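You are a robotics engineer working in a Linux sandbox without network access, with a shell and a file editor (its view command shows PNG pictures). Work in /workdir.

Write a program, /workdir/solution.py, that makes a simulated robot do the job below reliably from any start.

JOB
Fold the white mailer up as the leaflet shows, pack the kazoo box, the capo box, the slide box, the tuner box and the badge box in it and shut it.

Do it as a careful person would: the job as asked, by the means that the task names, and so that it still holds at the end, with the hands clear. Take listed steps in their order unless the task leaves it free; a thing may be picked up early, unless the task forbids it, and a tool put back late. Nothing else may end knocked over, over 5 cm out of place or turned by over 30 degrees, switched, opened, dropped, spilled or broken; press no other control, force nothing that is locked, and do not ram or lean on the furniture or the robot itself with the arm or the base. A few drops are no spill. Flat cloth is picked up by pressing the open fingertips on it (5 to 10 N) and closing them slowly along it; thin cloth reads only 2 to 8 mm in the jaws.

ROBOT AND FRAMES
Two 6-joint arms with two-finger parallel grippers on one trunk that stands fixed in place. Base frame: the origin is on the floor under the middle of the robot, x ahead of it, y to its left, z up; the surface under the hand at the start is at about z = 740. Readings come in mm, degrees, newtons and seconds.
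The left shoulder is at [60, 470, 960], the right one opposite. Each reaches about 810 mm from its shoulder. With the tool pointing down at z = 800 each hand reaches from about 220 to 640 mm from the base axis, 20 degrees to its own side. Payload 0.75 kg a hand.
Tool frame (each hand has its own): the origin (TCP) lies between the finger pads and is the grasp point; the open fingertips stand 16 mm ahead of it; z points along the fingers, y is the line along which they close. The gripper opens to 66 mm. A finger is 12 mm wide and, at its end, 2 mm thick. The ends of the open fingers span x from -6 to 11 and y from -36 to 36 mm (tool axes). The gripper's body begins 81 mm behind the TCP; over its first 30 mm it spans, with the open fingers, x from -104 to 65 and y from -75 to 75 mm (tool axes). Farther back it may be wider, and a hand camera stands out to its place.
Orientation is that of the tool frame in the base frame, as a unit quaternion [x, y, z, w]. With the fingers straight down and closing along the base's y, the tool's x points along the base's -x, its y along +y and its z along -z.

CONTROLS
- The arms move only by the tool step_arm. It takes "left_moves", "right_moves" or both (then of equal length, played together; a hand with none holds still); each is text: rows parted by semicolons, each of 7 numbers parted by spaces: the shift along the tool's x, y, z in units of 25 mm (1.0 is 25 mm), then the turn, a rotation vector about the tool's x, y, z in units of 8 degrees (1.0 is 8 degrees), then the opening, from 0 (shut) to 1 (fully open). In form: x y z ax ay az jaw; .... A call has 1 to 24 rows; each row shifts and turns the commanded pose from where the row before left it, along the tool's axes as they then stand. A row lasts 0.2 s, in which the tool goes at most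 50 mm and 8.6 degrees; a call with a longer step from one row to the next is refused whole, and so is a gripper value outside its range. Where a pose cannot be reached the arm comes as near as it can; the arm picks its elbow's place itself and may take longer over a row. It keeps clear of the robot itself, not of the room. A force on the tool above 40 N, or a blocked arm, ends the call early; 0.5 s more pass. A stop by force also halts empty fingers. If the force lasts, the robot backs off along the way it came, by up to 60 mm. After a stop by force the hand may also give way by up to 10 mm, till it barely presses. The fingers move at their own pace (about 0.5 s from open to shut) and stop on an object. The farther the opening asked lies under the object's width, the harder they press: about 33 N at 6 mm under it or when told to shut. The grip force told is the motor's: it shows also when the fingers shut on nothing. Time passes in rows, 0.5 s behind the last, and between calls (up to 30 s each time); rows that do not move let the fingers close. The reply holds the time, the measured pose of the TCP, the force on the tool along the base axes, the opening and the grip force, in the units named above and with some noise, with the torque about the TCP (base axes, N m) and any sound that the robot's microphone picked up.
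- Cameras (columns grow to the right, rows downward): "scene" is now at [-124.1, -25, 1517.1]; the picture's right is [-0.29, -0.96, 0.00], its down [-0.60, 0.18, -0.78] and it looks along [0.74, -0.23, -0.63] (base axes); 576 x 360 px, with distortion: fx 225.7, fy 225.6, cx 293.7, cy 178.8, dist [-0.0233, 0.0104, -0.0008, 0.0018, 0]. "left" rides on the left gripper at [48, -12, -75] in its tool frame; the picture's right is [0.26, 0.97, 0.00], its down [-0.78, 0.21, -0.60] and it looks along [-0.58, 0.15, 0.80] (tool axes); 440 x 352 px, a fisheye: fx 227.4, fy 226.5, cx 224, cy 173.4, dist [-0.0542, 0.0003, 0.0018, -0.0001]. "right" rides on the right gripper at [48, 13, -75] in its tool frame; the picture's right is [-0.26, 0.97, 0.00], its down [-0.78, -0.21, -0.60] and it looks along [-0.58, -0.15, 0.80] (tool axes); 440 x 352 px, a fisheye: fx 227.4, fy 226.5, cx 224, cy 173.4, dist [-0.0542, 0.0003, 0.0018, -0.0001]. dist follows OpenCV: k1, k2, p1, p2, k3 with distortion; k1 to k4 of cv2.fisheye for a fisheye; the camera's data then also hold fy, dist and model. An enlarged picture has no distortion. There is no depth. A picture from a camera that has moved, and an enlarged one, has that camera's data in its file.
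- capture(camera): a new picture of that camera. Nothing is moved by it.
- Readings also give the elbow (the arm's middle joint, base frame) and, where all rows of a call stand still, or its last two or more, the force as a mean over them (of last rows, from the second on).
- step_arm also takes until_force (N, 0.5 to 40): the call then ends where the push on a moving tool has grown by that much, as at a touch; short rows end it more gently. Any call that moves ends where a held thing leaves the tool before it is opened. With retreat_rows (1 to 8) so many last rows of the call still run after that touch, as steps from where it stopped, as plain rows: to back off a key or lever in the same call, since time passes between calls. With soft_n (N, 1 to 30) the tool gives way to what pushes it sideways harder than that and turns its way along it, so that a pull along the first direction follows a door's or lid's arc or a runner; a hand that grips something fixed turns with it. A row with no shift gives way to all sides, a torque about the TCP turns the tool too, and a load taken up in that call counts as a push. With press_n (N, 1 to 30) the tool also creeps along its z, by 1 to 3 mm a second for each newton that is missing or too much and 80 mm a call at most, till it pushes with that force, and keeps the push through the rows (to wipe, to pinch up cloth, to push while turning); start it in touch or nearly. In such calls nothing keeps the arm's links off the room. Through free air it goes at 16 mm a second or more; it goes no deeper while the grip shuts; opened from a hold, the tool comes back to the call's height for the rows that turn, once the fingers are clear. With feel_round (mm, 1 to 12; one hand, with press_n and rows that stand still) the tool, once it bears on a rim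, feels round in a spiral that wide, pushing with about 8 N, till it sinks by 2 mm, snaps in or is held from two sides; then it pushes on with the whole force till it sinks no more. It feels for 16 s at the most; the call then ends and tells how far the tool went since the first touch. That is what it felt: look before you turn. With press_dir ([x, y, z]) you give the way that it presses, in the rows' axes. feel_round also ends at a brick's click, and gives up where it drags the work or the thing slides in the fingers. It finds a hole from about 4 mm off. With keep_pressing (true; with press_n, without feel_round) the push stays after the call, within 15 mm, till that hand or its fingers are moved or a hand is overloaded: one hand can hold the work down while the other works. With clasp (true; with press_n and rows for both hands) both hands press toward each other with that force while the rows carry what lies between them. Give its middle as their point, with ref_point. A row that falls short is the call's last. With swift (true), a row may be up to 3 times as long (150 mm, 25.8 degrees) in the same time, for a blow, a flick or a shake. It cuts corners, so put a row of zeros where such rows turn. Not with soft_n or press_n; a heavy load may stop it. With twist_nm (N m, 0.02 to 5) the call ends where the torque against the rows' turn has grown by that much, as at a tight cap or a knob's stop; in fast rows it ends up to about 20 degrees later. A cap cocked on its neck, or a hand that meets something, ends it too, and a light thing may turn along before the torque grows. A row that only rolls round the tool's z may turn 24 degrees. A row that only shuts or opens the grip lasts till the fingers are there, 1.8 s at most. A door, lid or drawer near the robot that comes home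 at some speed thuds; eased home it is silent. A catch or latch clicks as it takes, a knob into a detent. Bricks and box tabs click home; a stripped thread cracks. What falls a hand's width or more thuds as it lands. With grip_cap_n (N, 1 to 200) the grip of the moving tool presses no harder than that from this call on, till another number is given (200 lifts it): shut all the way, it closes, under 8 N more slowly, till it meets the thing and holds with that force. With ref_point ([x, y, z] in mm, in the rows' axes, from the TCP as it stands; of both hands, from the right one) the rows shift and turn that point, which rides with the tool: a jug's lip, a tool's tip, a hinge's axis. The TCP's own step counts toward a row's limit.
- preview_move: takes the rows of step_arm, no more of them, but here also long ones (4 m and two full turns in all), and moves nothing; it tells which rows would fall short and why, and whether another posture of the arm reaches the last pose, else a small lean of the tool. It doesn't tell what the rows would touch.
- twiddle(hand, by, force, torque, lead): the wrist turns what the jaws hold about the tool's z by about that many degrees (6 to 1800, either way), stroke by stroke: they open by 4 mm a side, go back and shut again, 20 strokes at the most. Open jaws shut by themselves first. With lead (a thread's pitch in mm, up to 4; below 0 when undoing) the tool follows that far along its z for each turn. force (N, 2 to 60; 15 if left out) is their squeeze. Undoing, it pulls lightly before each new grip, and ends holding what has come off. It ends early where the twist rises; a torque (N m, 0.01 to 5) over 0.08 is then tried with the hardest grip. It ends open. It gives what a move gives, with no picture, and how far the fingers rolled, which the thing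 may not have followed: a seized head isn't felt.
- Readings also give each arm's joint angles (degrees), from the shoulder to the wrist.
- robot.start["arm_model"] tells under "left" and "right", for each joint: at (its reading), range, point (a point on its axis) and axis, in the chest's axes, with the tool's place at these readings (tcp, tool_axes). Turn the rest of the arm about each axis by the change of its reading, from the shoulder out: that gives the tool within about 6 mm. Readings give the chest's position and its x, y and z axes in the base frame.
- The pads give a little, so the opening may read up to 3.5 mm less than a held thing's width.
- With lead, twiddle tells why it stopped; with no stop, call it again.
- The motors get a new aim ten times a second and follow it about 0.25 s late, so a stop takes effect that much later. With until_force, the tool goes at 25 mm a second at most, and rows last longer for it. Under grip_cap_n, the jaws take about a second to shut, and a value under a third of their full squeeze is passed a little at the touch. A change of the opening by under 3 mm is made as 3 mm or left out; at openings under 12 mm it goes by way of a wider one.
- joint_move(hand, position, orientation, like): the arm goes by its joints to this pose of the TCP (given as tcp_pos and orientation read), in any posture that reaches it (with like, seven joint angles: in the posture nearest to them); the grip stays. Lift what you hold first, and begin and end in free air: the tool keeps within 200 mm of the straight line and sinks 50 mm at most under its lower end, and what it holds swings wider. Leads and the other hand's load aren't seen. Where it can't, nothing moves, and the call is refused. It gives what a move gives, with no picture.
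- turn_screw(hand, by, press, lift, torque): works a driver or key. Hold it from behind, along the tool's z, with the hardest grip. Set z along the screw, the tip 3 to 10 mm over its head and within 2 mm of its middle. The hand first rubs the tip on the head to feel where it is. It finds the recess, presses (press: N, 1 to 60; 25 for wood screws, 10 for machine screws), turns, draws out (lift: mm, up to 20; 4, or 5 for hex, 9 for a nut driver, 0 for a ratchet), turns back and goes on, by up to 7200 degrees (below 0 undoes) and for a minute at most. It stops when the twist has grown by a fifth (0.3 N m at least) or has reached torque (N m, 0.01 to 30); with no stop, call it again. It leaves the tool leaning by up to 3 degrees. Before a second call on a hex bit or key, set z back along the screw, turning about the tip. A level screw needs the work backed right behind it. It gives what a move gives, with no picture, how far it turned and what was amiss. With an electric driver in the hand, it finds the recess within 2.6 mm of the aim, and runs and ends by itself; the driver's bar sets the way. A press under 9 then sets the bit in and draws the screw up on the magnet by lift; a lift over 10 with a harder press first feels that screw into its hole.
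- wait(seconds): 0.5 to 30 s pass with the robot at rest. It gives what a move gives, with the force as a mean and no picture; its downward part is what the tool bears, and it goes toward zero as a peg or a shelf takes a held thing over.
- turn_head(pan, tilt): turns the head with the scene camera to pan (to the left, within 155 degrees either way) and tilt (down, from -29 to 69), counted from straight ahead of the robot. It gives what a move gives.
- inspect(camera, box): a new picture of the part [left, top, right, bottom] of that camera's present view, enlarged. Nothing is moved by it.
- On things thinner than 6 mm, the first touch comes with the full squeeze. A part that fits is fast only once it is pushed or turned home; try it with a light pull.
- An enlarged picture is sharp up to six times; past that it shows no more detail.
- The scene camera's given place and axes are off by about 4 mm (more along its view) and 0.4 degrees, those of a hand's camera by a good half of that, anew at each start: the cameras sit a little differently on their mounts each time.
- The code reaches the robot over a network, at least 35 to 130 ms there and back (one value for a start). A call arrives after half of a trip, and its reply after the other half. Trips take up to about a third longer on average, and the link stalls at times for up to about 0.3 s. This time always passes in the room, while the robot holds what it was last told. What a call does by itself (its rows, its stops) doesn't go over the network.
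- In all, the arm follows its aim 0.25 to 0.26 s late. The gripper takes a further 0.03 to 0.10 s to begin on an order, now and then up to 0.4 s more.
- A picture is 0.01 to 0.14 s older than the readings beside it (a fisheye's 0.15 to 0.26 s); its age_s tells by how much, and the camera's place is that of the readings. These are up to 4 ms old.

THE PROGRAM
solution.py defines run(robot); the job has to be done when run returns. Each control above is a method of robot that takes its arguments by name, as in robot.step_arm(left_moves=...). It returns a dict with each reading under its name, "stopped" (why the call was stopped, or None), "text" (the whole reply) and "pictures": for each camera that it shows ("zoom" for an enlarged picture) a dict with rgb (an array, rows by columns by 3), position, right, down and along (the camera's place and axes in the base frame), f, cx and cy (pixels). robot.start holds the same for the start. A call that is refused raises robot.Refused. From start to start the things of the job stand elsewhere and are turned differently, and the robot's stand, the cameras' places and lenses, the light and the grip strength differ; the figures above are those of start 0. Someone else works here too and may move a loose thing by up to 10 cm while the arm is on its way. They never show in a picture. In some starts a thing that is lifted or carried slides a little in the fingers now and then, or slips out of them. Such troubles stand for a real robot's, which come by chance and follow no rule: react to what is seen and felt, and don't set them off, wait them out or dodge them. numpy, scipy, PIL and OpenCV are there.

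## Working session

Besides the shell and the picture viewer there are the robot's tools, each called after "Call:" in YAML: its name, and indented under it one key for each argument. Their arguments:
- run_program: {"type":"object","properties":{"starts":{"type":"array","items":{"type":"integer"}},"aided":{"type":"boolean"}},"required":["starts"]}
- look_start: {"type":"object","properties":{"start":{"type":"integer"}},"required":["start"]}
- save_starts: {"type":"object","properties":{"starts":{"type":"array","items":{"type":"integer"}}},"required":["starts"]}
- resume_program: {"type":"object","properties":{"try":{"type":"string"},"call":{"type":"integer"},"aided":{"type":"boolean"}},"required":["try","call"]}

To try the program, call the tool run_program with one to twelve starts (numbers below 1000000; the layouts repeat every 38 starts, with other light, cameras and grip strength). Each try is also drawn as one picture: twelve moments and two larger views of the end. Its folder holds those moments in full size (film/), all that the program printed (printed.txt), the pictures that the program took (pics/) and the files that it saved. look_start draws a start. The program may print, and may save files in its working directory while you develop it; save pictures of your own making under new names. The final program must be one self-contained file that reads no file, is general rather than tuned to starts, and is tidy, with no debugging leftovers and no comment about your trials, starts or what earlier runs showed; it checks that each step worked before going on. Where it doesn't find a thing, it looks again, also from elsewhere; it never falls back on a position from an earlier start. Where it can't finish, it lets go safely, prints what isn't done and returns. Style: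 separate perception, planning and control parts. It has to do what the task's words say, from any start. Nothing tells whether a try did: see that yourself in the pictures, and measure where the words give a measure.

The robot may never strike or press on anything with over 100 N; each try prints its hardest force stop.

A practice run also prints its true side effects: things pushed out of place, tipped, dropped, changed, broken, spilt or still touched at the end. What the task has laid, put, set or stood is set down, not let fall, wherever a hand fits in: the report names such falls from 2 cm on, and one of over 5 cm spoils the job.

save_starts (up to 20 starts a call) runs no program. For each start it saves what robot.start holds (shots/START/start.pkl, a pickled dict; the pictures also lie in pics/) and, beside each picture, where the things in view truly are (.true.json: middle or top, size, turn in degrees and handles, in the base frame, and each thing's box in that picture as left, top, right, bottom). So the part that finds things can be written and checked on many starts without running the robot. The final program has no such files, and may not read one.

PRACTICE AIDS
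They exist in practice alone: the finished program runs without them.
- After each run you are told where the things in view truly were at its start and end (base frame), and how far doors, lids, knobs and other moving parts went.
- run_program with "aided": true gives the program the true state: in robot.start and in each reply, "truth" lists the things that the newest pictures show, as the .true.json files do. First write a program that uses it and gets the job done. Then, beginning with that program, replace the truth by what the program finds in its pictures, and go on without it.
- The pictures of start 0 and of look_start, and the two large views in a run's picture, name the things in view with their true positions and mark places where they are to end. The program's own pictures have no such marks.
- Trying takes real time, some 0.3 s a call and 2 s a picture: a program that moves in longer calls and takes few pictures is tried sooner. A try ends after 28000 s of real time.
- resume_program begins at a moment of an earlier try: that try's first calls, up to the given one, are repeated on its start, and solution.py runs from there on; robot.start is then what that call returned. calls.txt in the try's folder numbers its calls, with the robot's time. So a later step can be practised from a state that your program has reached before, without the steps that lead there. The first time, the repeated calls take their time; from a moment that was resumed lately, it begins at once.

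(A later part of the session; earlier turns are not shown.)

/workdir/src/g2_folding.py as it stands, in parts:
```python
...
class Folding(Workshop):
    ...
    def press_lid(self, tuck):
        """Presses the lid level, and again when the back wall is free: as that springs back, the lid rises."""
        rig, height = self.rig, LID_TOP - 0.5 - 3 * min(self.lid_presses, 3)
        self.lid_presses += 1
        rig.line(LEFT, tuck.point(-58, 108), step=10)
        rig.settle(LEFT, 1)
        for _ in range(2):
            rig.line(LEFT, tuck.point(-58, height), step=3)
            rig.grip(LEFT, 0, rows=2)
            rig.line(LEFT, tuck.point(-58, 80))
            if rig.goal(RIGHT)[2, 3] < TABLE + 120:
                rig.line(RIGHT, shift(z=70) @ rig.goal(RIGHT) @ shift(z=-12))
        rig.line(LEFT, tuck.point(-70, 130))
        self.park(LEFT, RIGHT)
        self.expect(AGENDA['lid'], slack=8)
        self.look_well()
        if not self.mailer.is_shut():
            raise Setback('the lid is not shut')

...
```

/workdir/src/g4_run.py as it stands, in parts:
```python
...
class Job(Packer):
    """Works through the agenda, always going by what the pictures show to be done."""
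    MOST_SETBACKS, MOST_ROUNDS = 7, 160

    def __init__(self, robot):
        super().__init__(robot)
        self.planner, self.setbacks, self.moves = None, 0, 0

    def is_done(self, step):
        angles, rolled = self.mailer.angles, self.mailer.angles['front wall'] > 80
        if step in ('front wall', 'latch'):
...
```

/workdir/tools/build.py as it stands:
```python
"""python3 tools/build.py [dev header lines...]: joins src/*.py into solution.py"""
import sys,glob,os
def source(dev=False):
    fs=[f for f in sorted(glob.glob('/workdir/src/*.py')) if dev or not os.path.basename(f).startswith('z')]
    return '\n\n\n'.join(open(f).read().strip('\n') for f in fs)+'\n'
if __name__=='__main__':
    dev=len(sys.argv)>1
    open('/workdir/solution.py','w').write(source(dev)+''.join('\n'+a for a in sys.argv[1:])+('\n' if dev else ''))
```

```bash
cd /workdir; cat src/e3_stations.py; cat src/g3_packing.py
```

```text
# ======================================================================================================
# Planning: where the mailer has to lie for each step
# ======================================================================================================

@dataclass
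class Crease:
    """How a panel is folded by straddling its hinge."""
    panel: str
    length: float
    enough: float           # rest angle to reach
    overbend: float         # angle to which it is pushed for that
    squeeze: float          # N on the edge while lifting

    def gain(self, angle):
        """By how much a stroke raises the rest angle."""
        return np.interp(angle, [0, 20, 45, self.enough + 5], [13, 16, 20, 2])


CREASES = {crease.panel: crease for crease in (
    [Crease(f'{side} wall', SIDE_LENGTH, 83, 172, 12.5) for side in SIDES]
    + [Crease(f'{side} wing', WING_LENGTH, 86, 172, GENTLE_SQUEEZE) for side in SIDES]
    + [Crease('flap', FLAP_LENGTH, 66, 140, 11)])}
EAR_FOLDED, EAR_SQUARE, BACK_WALL_CREASED, LID_STUCK = 60, 86, 18, 70
SLIDES = (0, 45, 90)
FOOTING = np.array([(-85, -75, 0), (85, -75, 0), (-60, 110, 0), (60, 110, 0.0)])


def roll_strokes(angles, slide):
    roll = FrontRoll(angles['front wall'], angles['wall top'] + angles['inner wall'], slide)
    angle = 89 if angles['front wall'] > 30 else min(angles['near wall'] - 2, 86)
    grip = WallGrip('near', 55, angle, [np.eye(4), roll.moved(1, 0), roll.moved(0, 1)], 92)
    grip.variants = [(1, 25)]
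    return [grip, roll, TuckIn(roll)]


@dataclass
class Task:
    """What a step asks of the mailer's place."""
    ways: list              # alternatives, each a list of strokes
    footing: np.ndarray = field(default_factory=lambda: FOOTING)    # points that need the table under them

    def way_merits(self, arms, room, places):
        poses = lying(places)
        return np.array([np.min([stroke.merits(arms, room, poses).max(1) for stroke in way], 0) - 0.5 * i
                         for i, way in enumerate(self.ways)])

    def leeway(self, arms, room, places, angles):
        """The leeway of hands and card at each place."""
        footing = room.inset(apply(lying(places), self.footing)).min(1) / 2
        leeway = np.minimum(card_leeway(room, places, angles), footing)
        hopeful = leeway > -5
        leeway[~hopeful] = -50
        if hopeful.any():
            leeway[hopeful] = np.minimum(leeway[hopeful], self.way_merits(arms, room, places[hopeful]).max(0))
        return leeway


def apart(places, place):
    """Millimetres between places of the mailer, a degree counting for three."""
    return norm((places - place) * [1, 1, 3])


def card_leeway(room, places, angles):
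    rims = shell(angles, rims_only=True)
    return in_batches(lambda some: room.clearance(apply(lying(some), rims)).min(1), places) / 2


def folding_task(name, angles):
    crease, now = CREASES[name], angles[name]
    stages = [now] + [angle for angle in (30, 55, 74) if now + 5 < angle < crease.enough + 4]
    fingers = grid([-crease.length - 8 if now < Straddle.FLAT else 0, 40], (-10, 10), [0])
    footing = np.vstack([FOOTING, apply(hinge_frame(name), fingers)])
    return Task([[Straddle(crease, angle) for angle in stages]], footing)


def task_for(step, angles):
    if step in CREASES:
        return folding_task(step, angles)
    if step.endswith('ear'):
        return Task([[EarRoll(*step.split()[:2], angles)]])
    if step == 'front wall':
        return Task([roll_strokes(angles, slide) for slide in SLIDES])
    if step == 'latch':
        return Task([[TopPress()]])
    if step == 'back wall':
        return Task([[Clamp(), LidLift(angles)] + [EarFlatten(side, 70) for side in SIDES]])
    if step == 'packing':
        return Task([[Packing()]])
    return Task([[FlapTuck()] + [LidPush()] * int(angles['lid'] < LID_STUCK)])


LATCHED = {'front wall': 90, 'wall top': 80, 'inner wall': 100, 'near wall': 89, 'far wall': 89,
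           'near front ear': 90, 'far front ear': 90}
# The steps in their order, with the angles at which each leaves the card.
AGENDA = {
    'near wall': {'near wall': 86}, 'far wall': {'far wall': 86},
    'far front ear': {'far front ear': 75}, 'far back ear': {'far back ear': 75},
    'near front ear': {'near front ear': 75}, 'near back ear': {'near back ear': 75},
    'front wall': {**LATCHED, 'wall top': 72, 'inner wall': 108},
    'latch': LATCHED,
    'far wing': {'far wing': 90}, 'near wing': {'near wing': 90}, 'flap': {'flap': 70},
    'back wall': {'back wall': 30, 'flap': 66, 'near back ear': 90, 'far back ear': 90},
    'packing': {},
    'lid': {'back wall': 89, 'lid': 92, 'flap': 88}}
LID_PARTS = ('far wing', 'near wing', 'flap')
# Steps of one stage may be taken in any order.
STAGE = {step: stage for step in AGENDA for stage in ('near wall', 'far wall', 'ear', 'wing') if step.endswith(stage)}
STAGE['far wall'] = 'near wall'


@dataclass
class Move:
    worth: float
    leeway: float
    place: np.ndarray
    stroke: Stroke


class StationPlanner:
    """Chooses places for the mailer that suit a step, and as many of the following steps as may be."""
    PLACES = grid(span(290, 560, 15), span(-510, -90, 15), span(154, 214, 6))
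    ENOUGH, GOOD = 1.0, 6.0
    WELL_IN_VIEW, MOST_MOVES = -380, 3

    def __init__(self, arms, survey):
        self.arms, self.tables, self.failures = arms, {}, []
        self.full_room, self.cleared_room = Room(survey), Room(survey, BOARD_HEIGHT)

    def room(self, step):
        return self.cleared_room if step in ('packing', 'lid') else self.full_room

    def leeway(self, step, places, angles):
        """The leeway for a step at each place; less of it near places where that step has failed."""
        leeway = task_for(step, angles).leeway(self.arms, self.room(step), places, angles)
        failed = sum(apart(places, place) < 25 for name, place in self.failures if name == step)
        return np.where(failed, np.minimum(leeway, np.maximum(np.minimum(leeway, 4) - 2 * failed, -4)), leeway)

    def suits(self, step, mailer):
        return self.leeway(step, mailer.place[None], mailer.angles)[0]

    def outlook(self, step, angles):
        """For every place, how many of the following steps could be done there too."""
        angles, count, still = dict(angles), 0, 1.0
        for name in list(AGENDA)[list(AGENDA).index(step):]:
            if name != step:
                if name not in self.tables:
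                    self.tables[name] = self.leeway(name, self.PLACES, angles)
                still = np.minimum(still, np.clip(self.tables[name] / self.GOOD, 0, 1))
                count = count + still
            angles.update(AGENDA[name])
        return count

    @staticmethod
    def routes(room, mailer, goal, stopovers):
        """The freest ways to the goal, straight or by one of the stopovers, each with what it lacks of room."""
        detours = apart(stopovers, mailer.place) + apart(stopovers, goal)
        middles = np.vstack([(mailer.place + goal) / 2, stopovers[np.argsort(detours)[:360:3]]])
        there, onward = np.linspace(mailer.place, middles, 6, axis=1), np.linspace(middles, goal, 6, axis=1)
        ways = np.concatenate([there, onward[:, 1:]], 1)
        leeway = card_leeway(room, ways.reshape(-1, 3), mailer.angles).reshape(len(ways), -1)
        lack = np.minimum(leeway.min(1) - min(leeway[0, 0] - 1.5, leeway[0, -1] - 1, 1), 0)
        return [(ways[i], lack[i]) for i in np.argsort(-lack, kind='stable')[:12]]

    def mover(self, room, mailer, route):
        """A bound stroke that takes the mailer along a route, and its leeway."""
        moves = inverse(mailer.pose) @ lying(route)
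        strokes = [WallGrip(side, y, min(mailer.angles[f'{side} wall'] + 10, 89), moves)
                   for y in (15, -15, 45, -45) for side in SIDES if mailer.angles[f'{side} wall'] > 55]
        card = cKDTree(shell(mailer.angles))
        strokes = [stroke for stroke in strokes if stroke.keeps_off(card)] or [Drag(moves)]
        merits = [stroke.merits(self.arms, room, mailer.pose[None]).max() - 0.3 * i for i, stroke in enumerate(strokes)]
        return strokes[np.argmax(merits)].bind(self.arms, room, mailer.pose), max(merits)

    def choose(self, steps, mailer, moved):
        """One of the steps, and the move that has to come before it, if any; moved counts the moves just made."""
        leeways = {step: self.suits(step, mailer) for step in steps}
        for step in sorted(steps, key=lambda step: mailer.angles.get(step, 0) < 5):
            if leeways[step] >= self.ENOUGH:
                return step, None
        moves = {step: move for step in steps for move in [self.next_move(step, mailer)] if move}
        step = max(steps, key=leeways.get)
        futile = [move.leeway < leeways[step] + 2 or apart(move.place, mailer.place) < 9 for move in moves.values()]
        if leeways[step] > -8 and (all(futile) or moved >= self.MOST_MOVES):
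            return step, None
        if not moves:
            raise Setback(f'there is no room to work on the {step}')
        return max(moves.items(), key=lambda pair: pair[1].worth)

    def next_move(self, step, mailer):
        """The best place for a step that the mailer can be taken to, or None."""
        if mailer.angles['lid'] >= LID_STUCK:
            return None
        room = self.room(step)
        can_turn = max(mailer.angles[f'{side} wall'] for side in SIDES) > 55
        places = self.PLACES if can_turn else np.unique(self.PLACES * [1, 1, 0] + Z * mailer.place[2], axis=0)
        leeway = self.leeway(step, places, mailer.angles)
        worth = 2 * np.minimum(leeway, self.GOOD) + 0.3 * leeway - 0.008 * norm((places - mailer.place) * [1, 1, 2])
        outlook = self.outlook(step, mailer.angles) if can_turn else 0
        worth += 0.03 * np.minimum(places[:, 1] - self.WELL_IN_VIEW, 0) + outlook
        stopovers = places[card_leeway(room, places, mailer.angles) > 2]
        makeshift, least = None, -6
        for i in np.argsort(-worth)[:15]:
            nearby = places[i] + (grid(span(-9, 9, 3), span(-9, 9, 4.5), span(-4, 4, 2) if can_turn else [0])
                                  if -8 < leeway[i] < self.GOOD else np.zeros((1, 3)))
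            finer = self.leeway(step, nearby, mailer.angles)
            if finer.max() <= least:
                continue
            for route, lack in self.routes(room, mailer, nearby[finer.argmax()], stopovers):
                stroke, merit = self.mover(room, mailer, route)
                tightest = min(merit, lack, finer.max())
                if tightest > least:
                    makeshift, least = Move(worth[i] + 2 * tightest, finer.max(), route[-1], stroke), tightest
                if tightest == 0:
                    return makeshift
        return makeshift
# ======================================================================================================
# The job: packing
# ======================================================================================================

class Packer(Folding):
    """Puts the boxes in the tray, one after the other."""
    PLAIN, FAINT = 0.64, 0.45       # merits of a box that is surely seen, and of one that barely is

    def __init__(self, robot):
        super().__init__(robot)
        self.packed, self.failed_grasps = [], []

    def others(self, item):
        return [box for name, box in self.boxes.items() if name != item.name]

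    def box_views(self, item, hand):
        """Ever more pictures in which an item may be found: the head's first, then the hands' from above."""
        known, tray = self.boxes.get(item.name), self.mailer.pose[:3, 3]
        if hand:
            yield self.hand_view(hand)
        if known:
            yield self.view(self.zoom(known.skin(), 25))
        self.park(LEFT, RIGHT)
        board = np.array([*np.argwhere(self.survey.board).mean(0) * CELL + [MAP_X[0], MAP_Y[0]], TABLE])
        likeliest = known.pose[:3, 3] if known else board
        spots = sorted(grid((330, 560), (-480, -240, 0, 240), [TABLE]), key=lambda spot: norm(spot - likeliest))
        for spot in [likeliest, tray, *spots]:
            yield self.view(self.zoom(spot + grid((-160, 160), (-160, 160), (0, 40)), 0))
        for spot in [likeliest, tray, *spots]:
            peek = plan_peek(self.kinematics(), self.room, spot)
            if peek:
                self.park(OTHER[peek[0]])
                self.travel(*peek, FULL_OPENING)
                yield self.hand_view(peek[0])

    def find(self, item, view):
        return BoxFinder(view, item, self.mailer, self.survey.board, self.others(item)).find(self.boxes.get(item.name))

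    def locate(self, item, hand=None):
        """Finds an item, if need be far from where it was; a hand that is over it is asked first."""
        known, best = self.boxes.get(item.name), (None, self.FAINT)
        for view in self.box_views(item, hand):
            box, merit = self.find(item, view)
            merit += 0.15 * bool(box and known and box.distance_from(known) < 8)
            best = max(best, (box, merit), key=lambda each: each[1])
            if merit > self.PLAIN:
                break
        if not best[0]:
            raise Setback(f'the {item.name} is not to be seen')
        self.boxes[item.name] = best[0]
        return best[0]

    def pack_next(self):
        """Takes the next box to its slot, or a part of the way there."""
        loose = [item for item in ITEMS if item.name not in self.packed]
        self.park(LEFT, RIGHT)
        for item in loose:
            self.locate(item)
        box, transfer = self.approach(self.boxes[loose[0].name])
        self.failed_grasps.append((transfer.hand, box.pose @ transfer.grasp))
        (self.carry_box if transfer.width else self.slide_box)(box, transfer)
        self.failed_grasps.clear()
        if transfer.into_tray:
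            self.packed.append(box.item.name)
            self.check_tray()

    def approach(self, box):
        """Plans a transfer and brings its hand over the box, which the hand's camera then measures."""
        for _ in range(4):
            transfer = TransferPlanner(self.kinematics(), self.room, self.survey, self.mailer,
                                       box, self.others(box.item), self.failed_grasps).plan()
            self.park(OTHER[transfer.hand])
            self.failed_grasps.append((transfer.hand, box.pose @ transfer.grasp))
            self.travel(transfer.hand, transfer.over(box.pose), transfer.opening)
            self.failed_grasps.pop()
            planned, box = box, self.locate(box.item, transfer.hand)
            if box.distance_from(planned) < 7 and abs((box.pose - planned.pose)[2, 3]) < 12:
                return box.turned_like(planned), transfer
        raise Setback(f'the {box.item.name} does not stay where it was seen')

    def slide_box(self, box, transfer):
        rig, hand, touch = self.rig, transfer.hand, box.pose @ transfer.grasp
        rig.line(hand, shift(z=14) @ touch)
        rig.settle(hand)
        self.last_look(box, hand)
        rig.line(hand, touch, step=4)
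        rig.bear(hand, 7)
        rig.grip(hand, 0, rows=2)
        rig.line(hand, transfer.goal @ transfer.grasp, step=5)
        rig.bear(hand, 0)
        rig.line(hand, transfer.over(transfer.goal))
        self.park(hand)
        self.boxes[box.item.name] = Box(box.item, transfer.goal, box.size)
        if self.locate(box.item).distance_from(box) < 10:
            raise Setback(f'the {box.item.name} did not slide')

    def carry_box(self, box, transfer):
        self.pick_up(box, transfer)
        try:
            self.deliver(box, transfer)
        except Setback:
            self.put_back(box, transfer)
            raise

    def last_look(self, box, hand):
        """The box as it is seen from right above it, where it has to be still."""
        seen, merit = self.find(box.item, self.hand_view(hand))
        if merit > (self.PLAIN + self.FAINT) / 2 and seen.distance_from(box) > 11:
            raise Setback(f'the {box.item.name} has been moved')
        return seen.turned_like(box) if merit > self.PLAIN and abs((seen.pose - box.pose)[2, 3]) < 3 else box

    def check_held(self, box, transfer):
        if abs(self.rig.opening(transfer.hand) + 1 - transfer.width) > 8:
            raise Setback(f'the {box.item.name} is not held')

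    def pick_up(self, box, transfer):
        rig, hand, grasp = self.rig, transfer.hand, box.pose @ transfer.grasp
        if norm((rig.goal(hand) - transfer.over(box.pose))[:3, 3]) > 20:
            self.travel(hand, transfer.over(box.pose), transfer.opening)
        rig.line(hand, shift(z=30) @ grasp)
        rig.settle(hand)
        grasp = self.last_look(box, hand).pose @ transfer.grasp
        rig.line(hand, shift(z=22) @ grasp, grasp, step=6)
        if (rig.pose(hand) - grasp)[2, 3] > 6:
            raise Setback(f'the fingers did not get down beside the {box.item.name}')
        rig.grip(hand, 0, 18, rows=6)
        self.check_held(box, transfer)

    def deliver(self, box, transfer):
        rig, hand, tray = self.rig, transfer.hand, self.mailer.pose
        rig.line(hand, shift(z=CARRY_HEIGHT) @ rig.goal(hand))
        self.check_held(box, transfer)
        self.travel(hand, transfer.over(transfer.goal), load=25)
        self.check_held(box, transfer)
        goal = transfer.goal
        if transfer.into_tray:
            self.look()
            goal = self.mailer.pose @ inverse(tray) @ goal
            if norm((goal - transfer.goal)[:3, 3]) > 20:
                raise Setback('the mailer has been moved')
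        self.set_down(box, transfer, goal)

    def set_down(self, box, transfer, goal):
        rig, hand, pose = self.rig, transfer.hand, goal @ transfer.grasp
        rig.line(hand, transfer.over(goal), shift(z=22) @ pose)
        rig.settle(hand)
        rig.line(hand, shift(z=-1) @ pose, step=4)
        self.check_held(box, transfer)
        rig.grip(hand, transfer.width + 12)
        rig.line(hand, shift(z=CARRY_HEIGHT + 10) @ pose)
        self.boxes[box.item.name] = Box(box.item, goal, box.size)

    def put_back(self, box, transfer):
        """Returns a box that is still held to where it was taken from."""
        rig, hand = self.rig, transfer.hand
        if rig.opening(hand) > 10:
            rig.line(hand, shift(z=max(TABLE + CARRY_HEIGHT + 20 - rig.goal(hand)[2, 3], 0)) @ rig.goal(hand))
            self.travel(hand, transfer.over(box.pose), load=25)
            self.set_down(box, transfer, box.pose)

    def check_tray(self):
        """Looks whether the last box, or when the tray is full every box, lies in its slot."""
        self.park(LEFT, RIGHT)
        self.expect(slack=4)
        self.look()
        for item in ITEMS:
            if item.name in self.packed[-1:] or len(self.packed) == len(ITEMS):
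                box = self.locate(item)
                if min(box.distance_from(Box(item, slot, box.size)) for slot in slot_poses(item, self.mailer)) > 14:
                    self.packed.remove(item.name)
                    raise Setback(f'the {item.name} does not lie in its slot')
```

```bash
cd /workdir; ls; ls view | head -80; ls dev; ls runs | tail -30; cat tools/last.py tools/dd.sh
```

```text
dev
pics
runs
shots
solution.py
src
start0
tools
view
a.png
all0.png
all20.png
b.png
cal22.pkl
cal24.pkl
caldata.pkl
fr.pkl
rect_raw.png
__pycache__
arm0.py
base.py
fit0.py
model.py
ops.py
rig.py
solution_final_a.py
src_before_tidy
111_start74
112_start74
113_start76
113_start77
113_start78
113_start79
113_start80
113_start81
114_start100
114_start82
114_start84
114_start85
114_start87
114_start94
114_start97
115_start81
115_start97
116_start97
117_start97
118_start97
119_start97
120_start97
121_start97
122_start97
123_start97
124_start76
124_start77
124_start82
124_start97
125_start97
import sys, glob, os, cv2, numpy as np
rows=[]
for r in sys.argv[1:]:
    d=glob.glob(f'/workdir/runs/{r}*')[0]
    z=sorted(glob.glob(d+'/pics/*_zoom.png'), key=lambda p:int(os.path.basename(p).split('_')[0]))
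    f=sorted(glob.glob(d+'/film/*.png'))[-1]
    ims=[cv2.imread(z[-2]),cv2.imread(z[-1]),cv2.imread(f)]
    ims=[cv2.resize(i,(int(i.shape[1]*250/i.shape[0]),250),interpolation=cv2.INTER_AREA) for i in ims]
    row=np.hstack(ims); row=np.pad(row,((0,0),(0,max(0,1300-row.shape[1])),(0,0)))[:,:1300].copy()
    cv2.putText(row,os.path.basename(d),(5,18),0,.6,(0,0,255),2); rows.append(row)
cv2.imwrite('/workdir/view/a.png',np.vstack(rows))
#!/bin/bash
# dd.sh starts...: dry runs on two cores, one short line each
cd /workdir/tools; A=(); B=(); i=0; for s in "$@"; do if ((i++%2)); then B+=($s); else A+=($s); fi; done
(timeout 560 python3 dry2.py ${A[@]} > /tmp/o1 2>&1 & if ((${#B[@]})); then timeout 560 python3 dry2.py ${B[@]} > /tmp/o2 2>&1; else : > /tmp/o2; fi; wait)
cat /tmp/o1 /tmp/o2 | sed 's/The mailer is folded, packed and shut./ok/' | uniq | awk '{printf "%s ",$0} /rows/{print ""}' | sed 's/  */ /g' | cut -c1-330 | sort -n
```

```bash
cd /workdir; ls pics shots | head -60; ls runs | head -12; ls runs/001*/pics 2>/dev/null | head; ls start0/pics
```

```text
pics:

shots:
0
1
10
11
12
13
14
15
16
17
18
19
2
20
21
22
23
24
25
26
27
28
29
3
30
31
32
33
34
35
36
37
4
5
6
7
8
9
003_start0
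004_start0
005_start0
006_start0
007_start22
007_start24
008_start24
009_start24
010_start24
011_start24
012_start24
013_start24
000_left.json
000_left.png
000_right.json
000_right.png
000_scene.json
000_scene.png
```

View /workdir/start0/pics/000_scene.png

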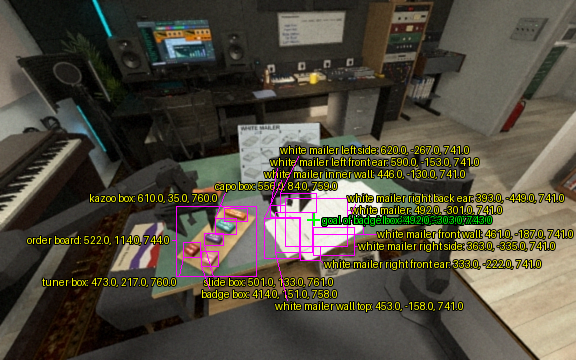

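```bash
cd /workdir; ls runs/003_start0/pics runs/004_start0/pics | head -60
```

```text
runs/003_start0/pics:
000_left.json
000_left.png
000_right.json
000_right.png
000_scene.json
000_scene.png
002_zoom.json
002_zoom.png
003_scene.json
003_scene.png
004_zoom.json
004_zoom.png
005_zoom.json
005_zoom.png

runs/004_start0/pics:
000_left.json
000_left.png
000_right.json
000_right.png
000_scene.json
000_scene.png
002_zoom.json
002_zoom.png
003_scene.json
003_scene.png
004_zoom.json
004_zoom.png
005_zoom.json
005_zoom.png
007_zoom.json
007_zoom.png
008_zoom.json
008_zoom.png
009_right.json
009_right.png
010_zoom.json
010_zoom.png
```

View /workdir/runs/004_start0/pics/002_zoom.png

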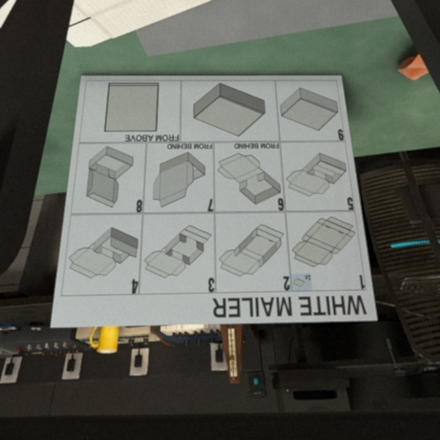

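```bash
cd /workdir; python3 -c "
import cv2,glob,numpy as np
ims=[]
for n in ('002','004','005','007','008','010'):
    i=cv2.imread(f'runs/004_start0/pics/{n}_zoom.png'); print(n,i.shape)
    ims.append(cv2.resize(cv2.rotate(i,cv2.ROTATE_180),(440,440)))
cv2.imwrite('view/a.png',np.vstack([np.hstack(ims[:3]),np.hstack(ims[3:])]))
"
```

```text
002 (440, 440, 3)
004 (358, 576, 3)
005 (358, 576, 3)
007 (358, 576, 3)
008 (358, 576, 3)
010 (440, 440, 3)
```

View /workdir/view/a.png

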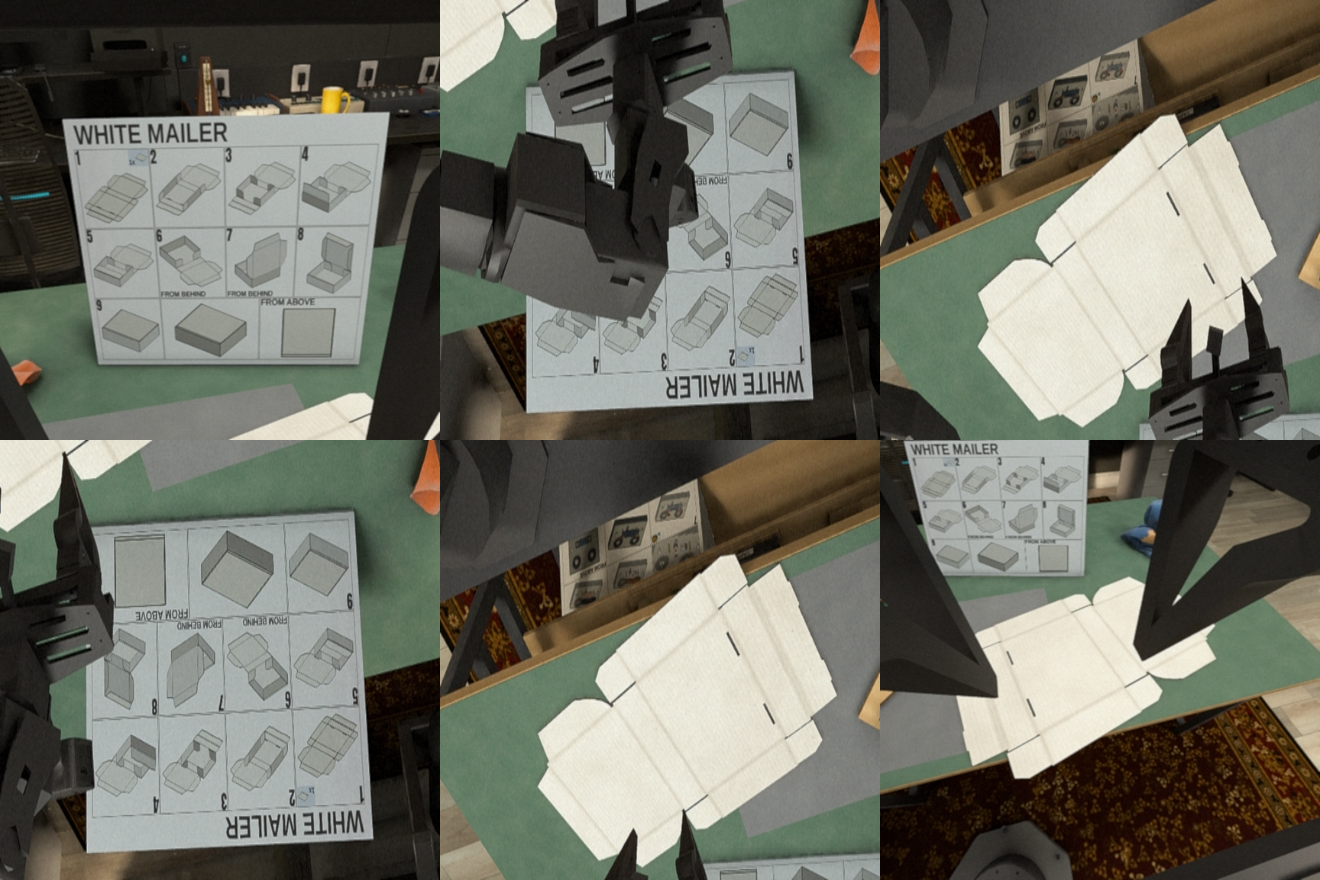

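```bash
cd /workdir; sed -i 's/        for _ in range(4):\n            if stroke.pad_heights/X/' src/g2_folding.py
python3 - <<'E'
import re
p='/workdir/src/g2_folding.py'; s=open(p).read()
old="        for _ in range(4):\n            if stroke.pad_heights"
assert s.count(old)==1
open(p,'w').write(s.replace(old,"        for _ in range(2):\n            if stroke.pad_heights"))
p='/workdir/src/g4_run.py'; s=open(p).read()
open(p,'w').write(s.replace("MOST_SETBACKS, MOST_ROUNDS = 7, 160","MOST_SETBACKS, MOST_ROUNDS = 13, 180"))
E
python3 tools/build.py; cd tools; export OMP_NUM_THREADS=1 PYTHONPATH=$PYTHONPATH:.; ./dd.sh 0 21; cd ..; python3 tools/build.py; awk 'length>120' solution.py | wc -l; wc -l solution.py; grep -n "DEV\|truth\|open(" solution.py | head; python3 -m pyflakes solution.py 2>&1 | head
```

```text
0 ok lS35 r35 r12 lS20 r35 l0 r0 l0 r12 l12 r12 rows 5847 calls 580 29s 
21 ok l0 r12 l0 r0 r24 r0 r12 rows 5248 calls 517 23s 
0
3227 solution.py
python3.13: No module named pyflakes
```

```bash
cd /workdir; python3 tools/last.py 114_start82 114_start84 114_start85 114_start87 114_start94 114_start100
```

```text
(no output)
```

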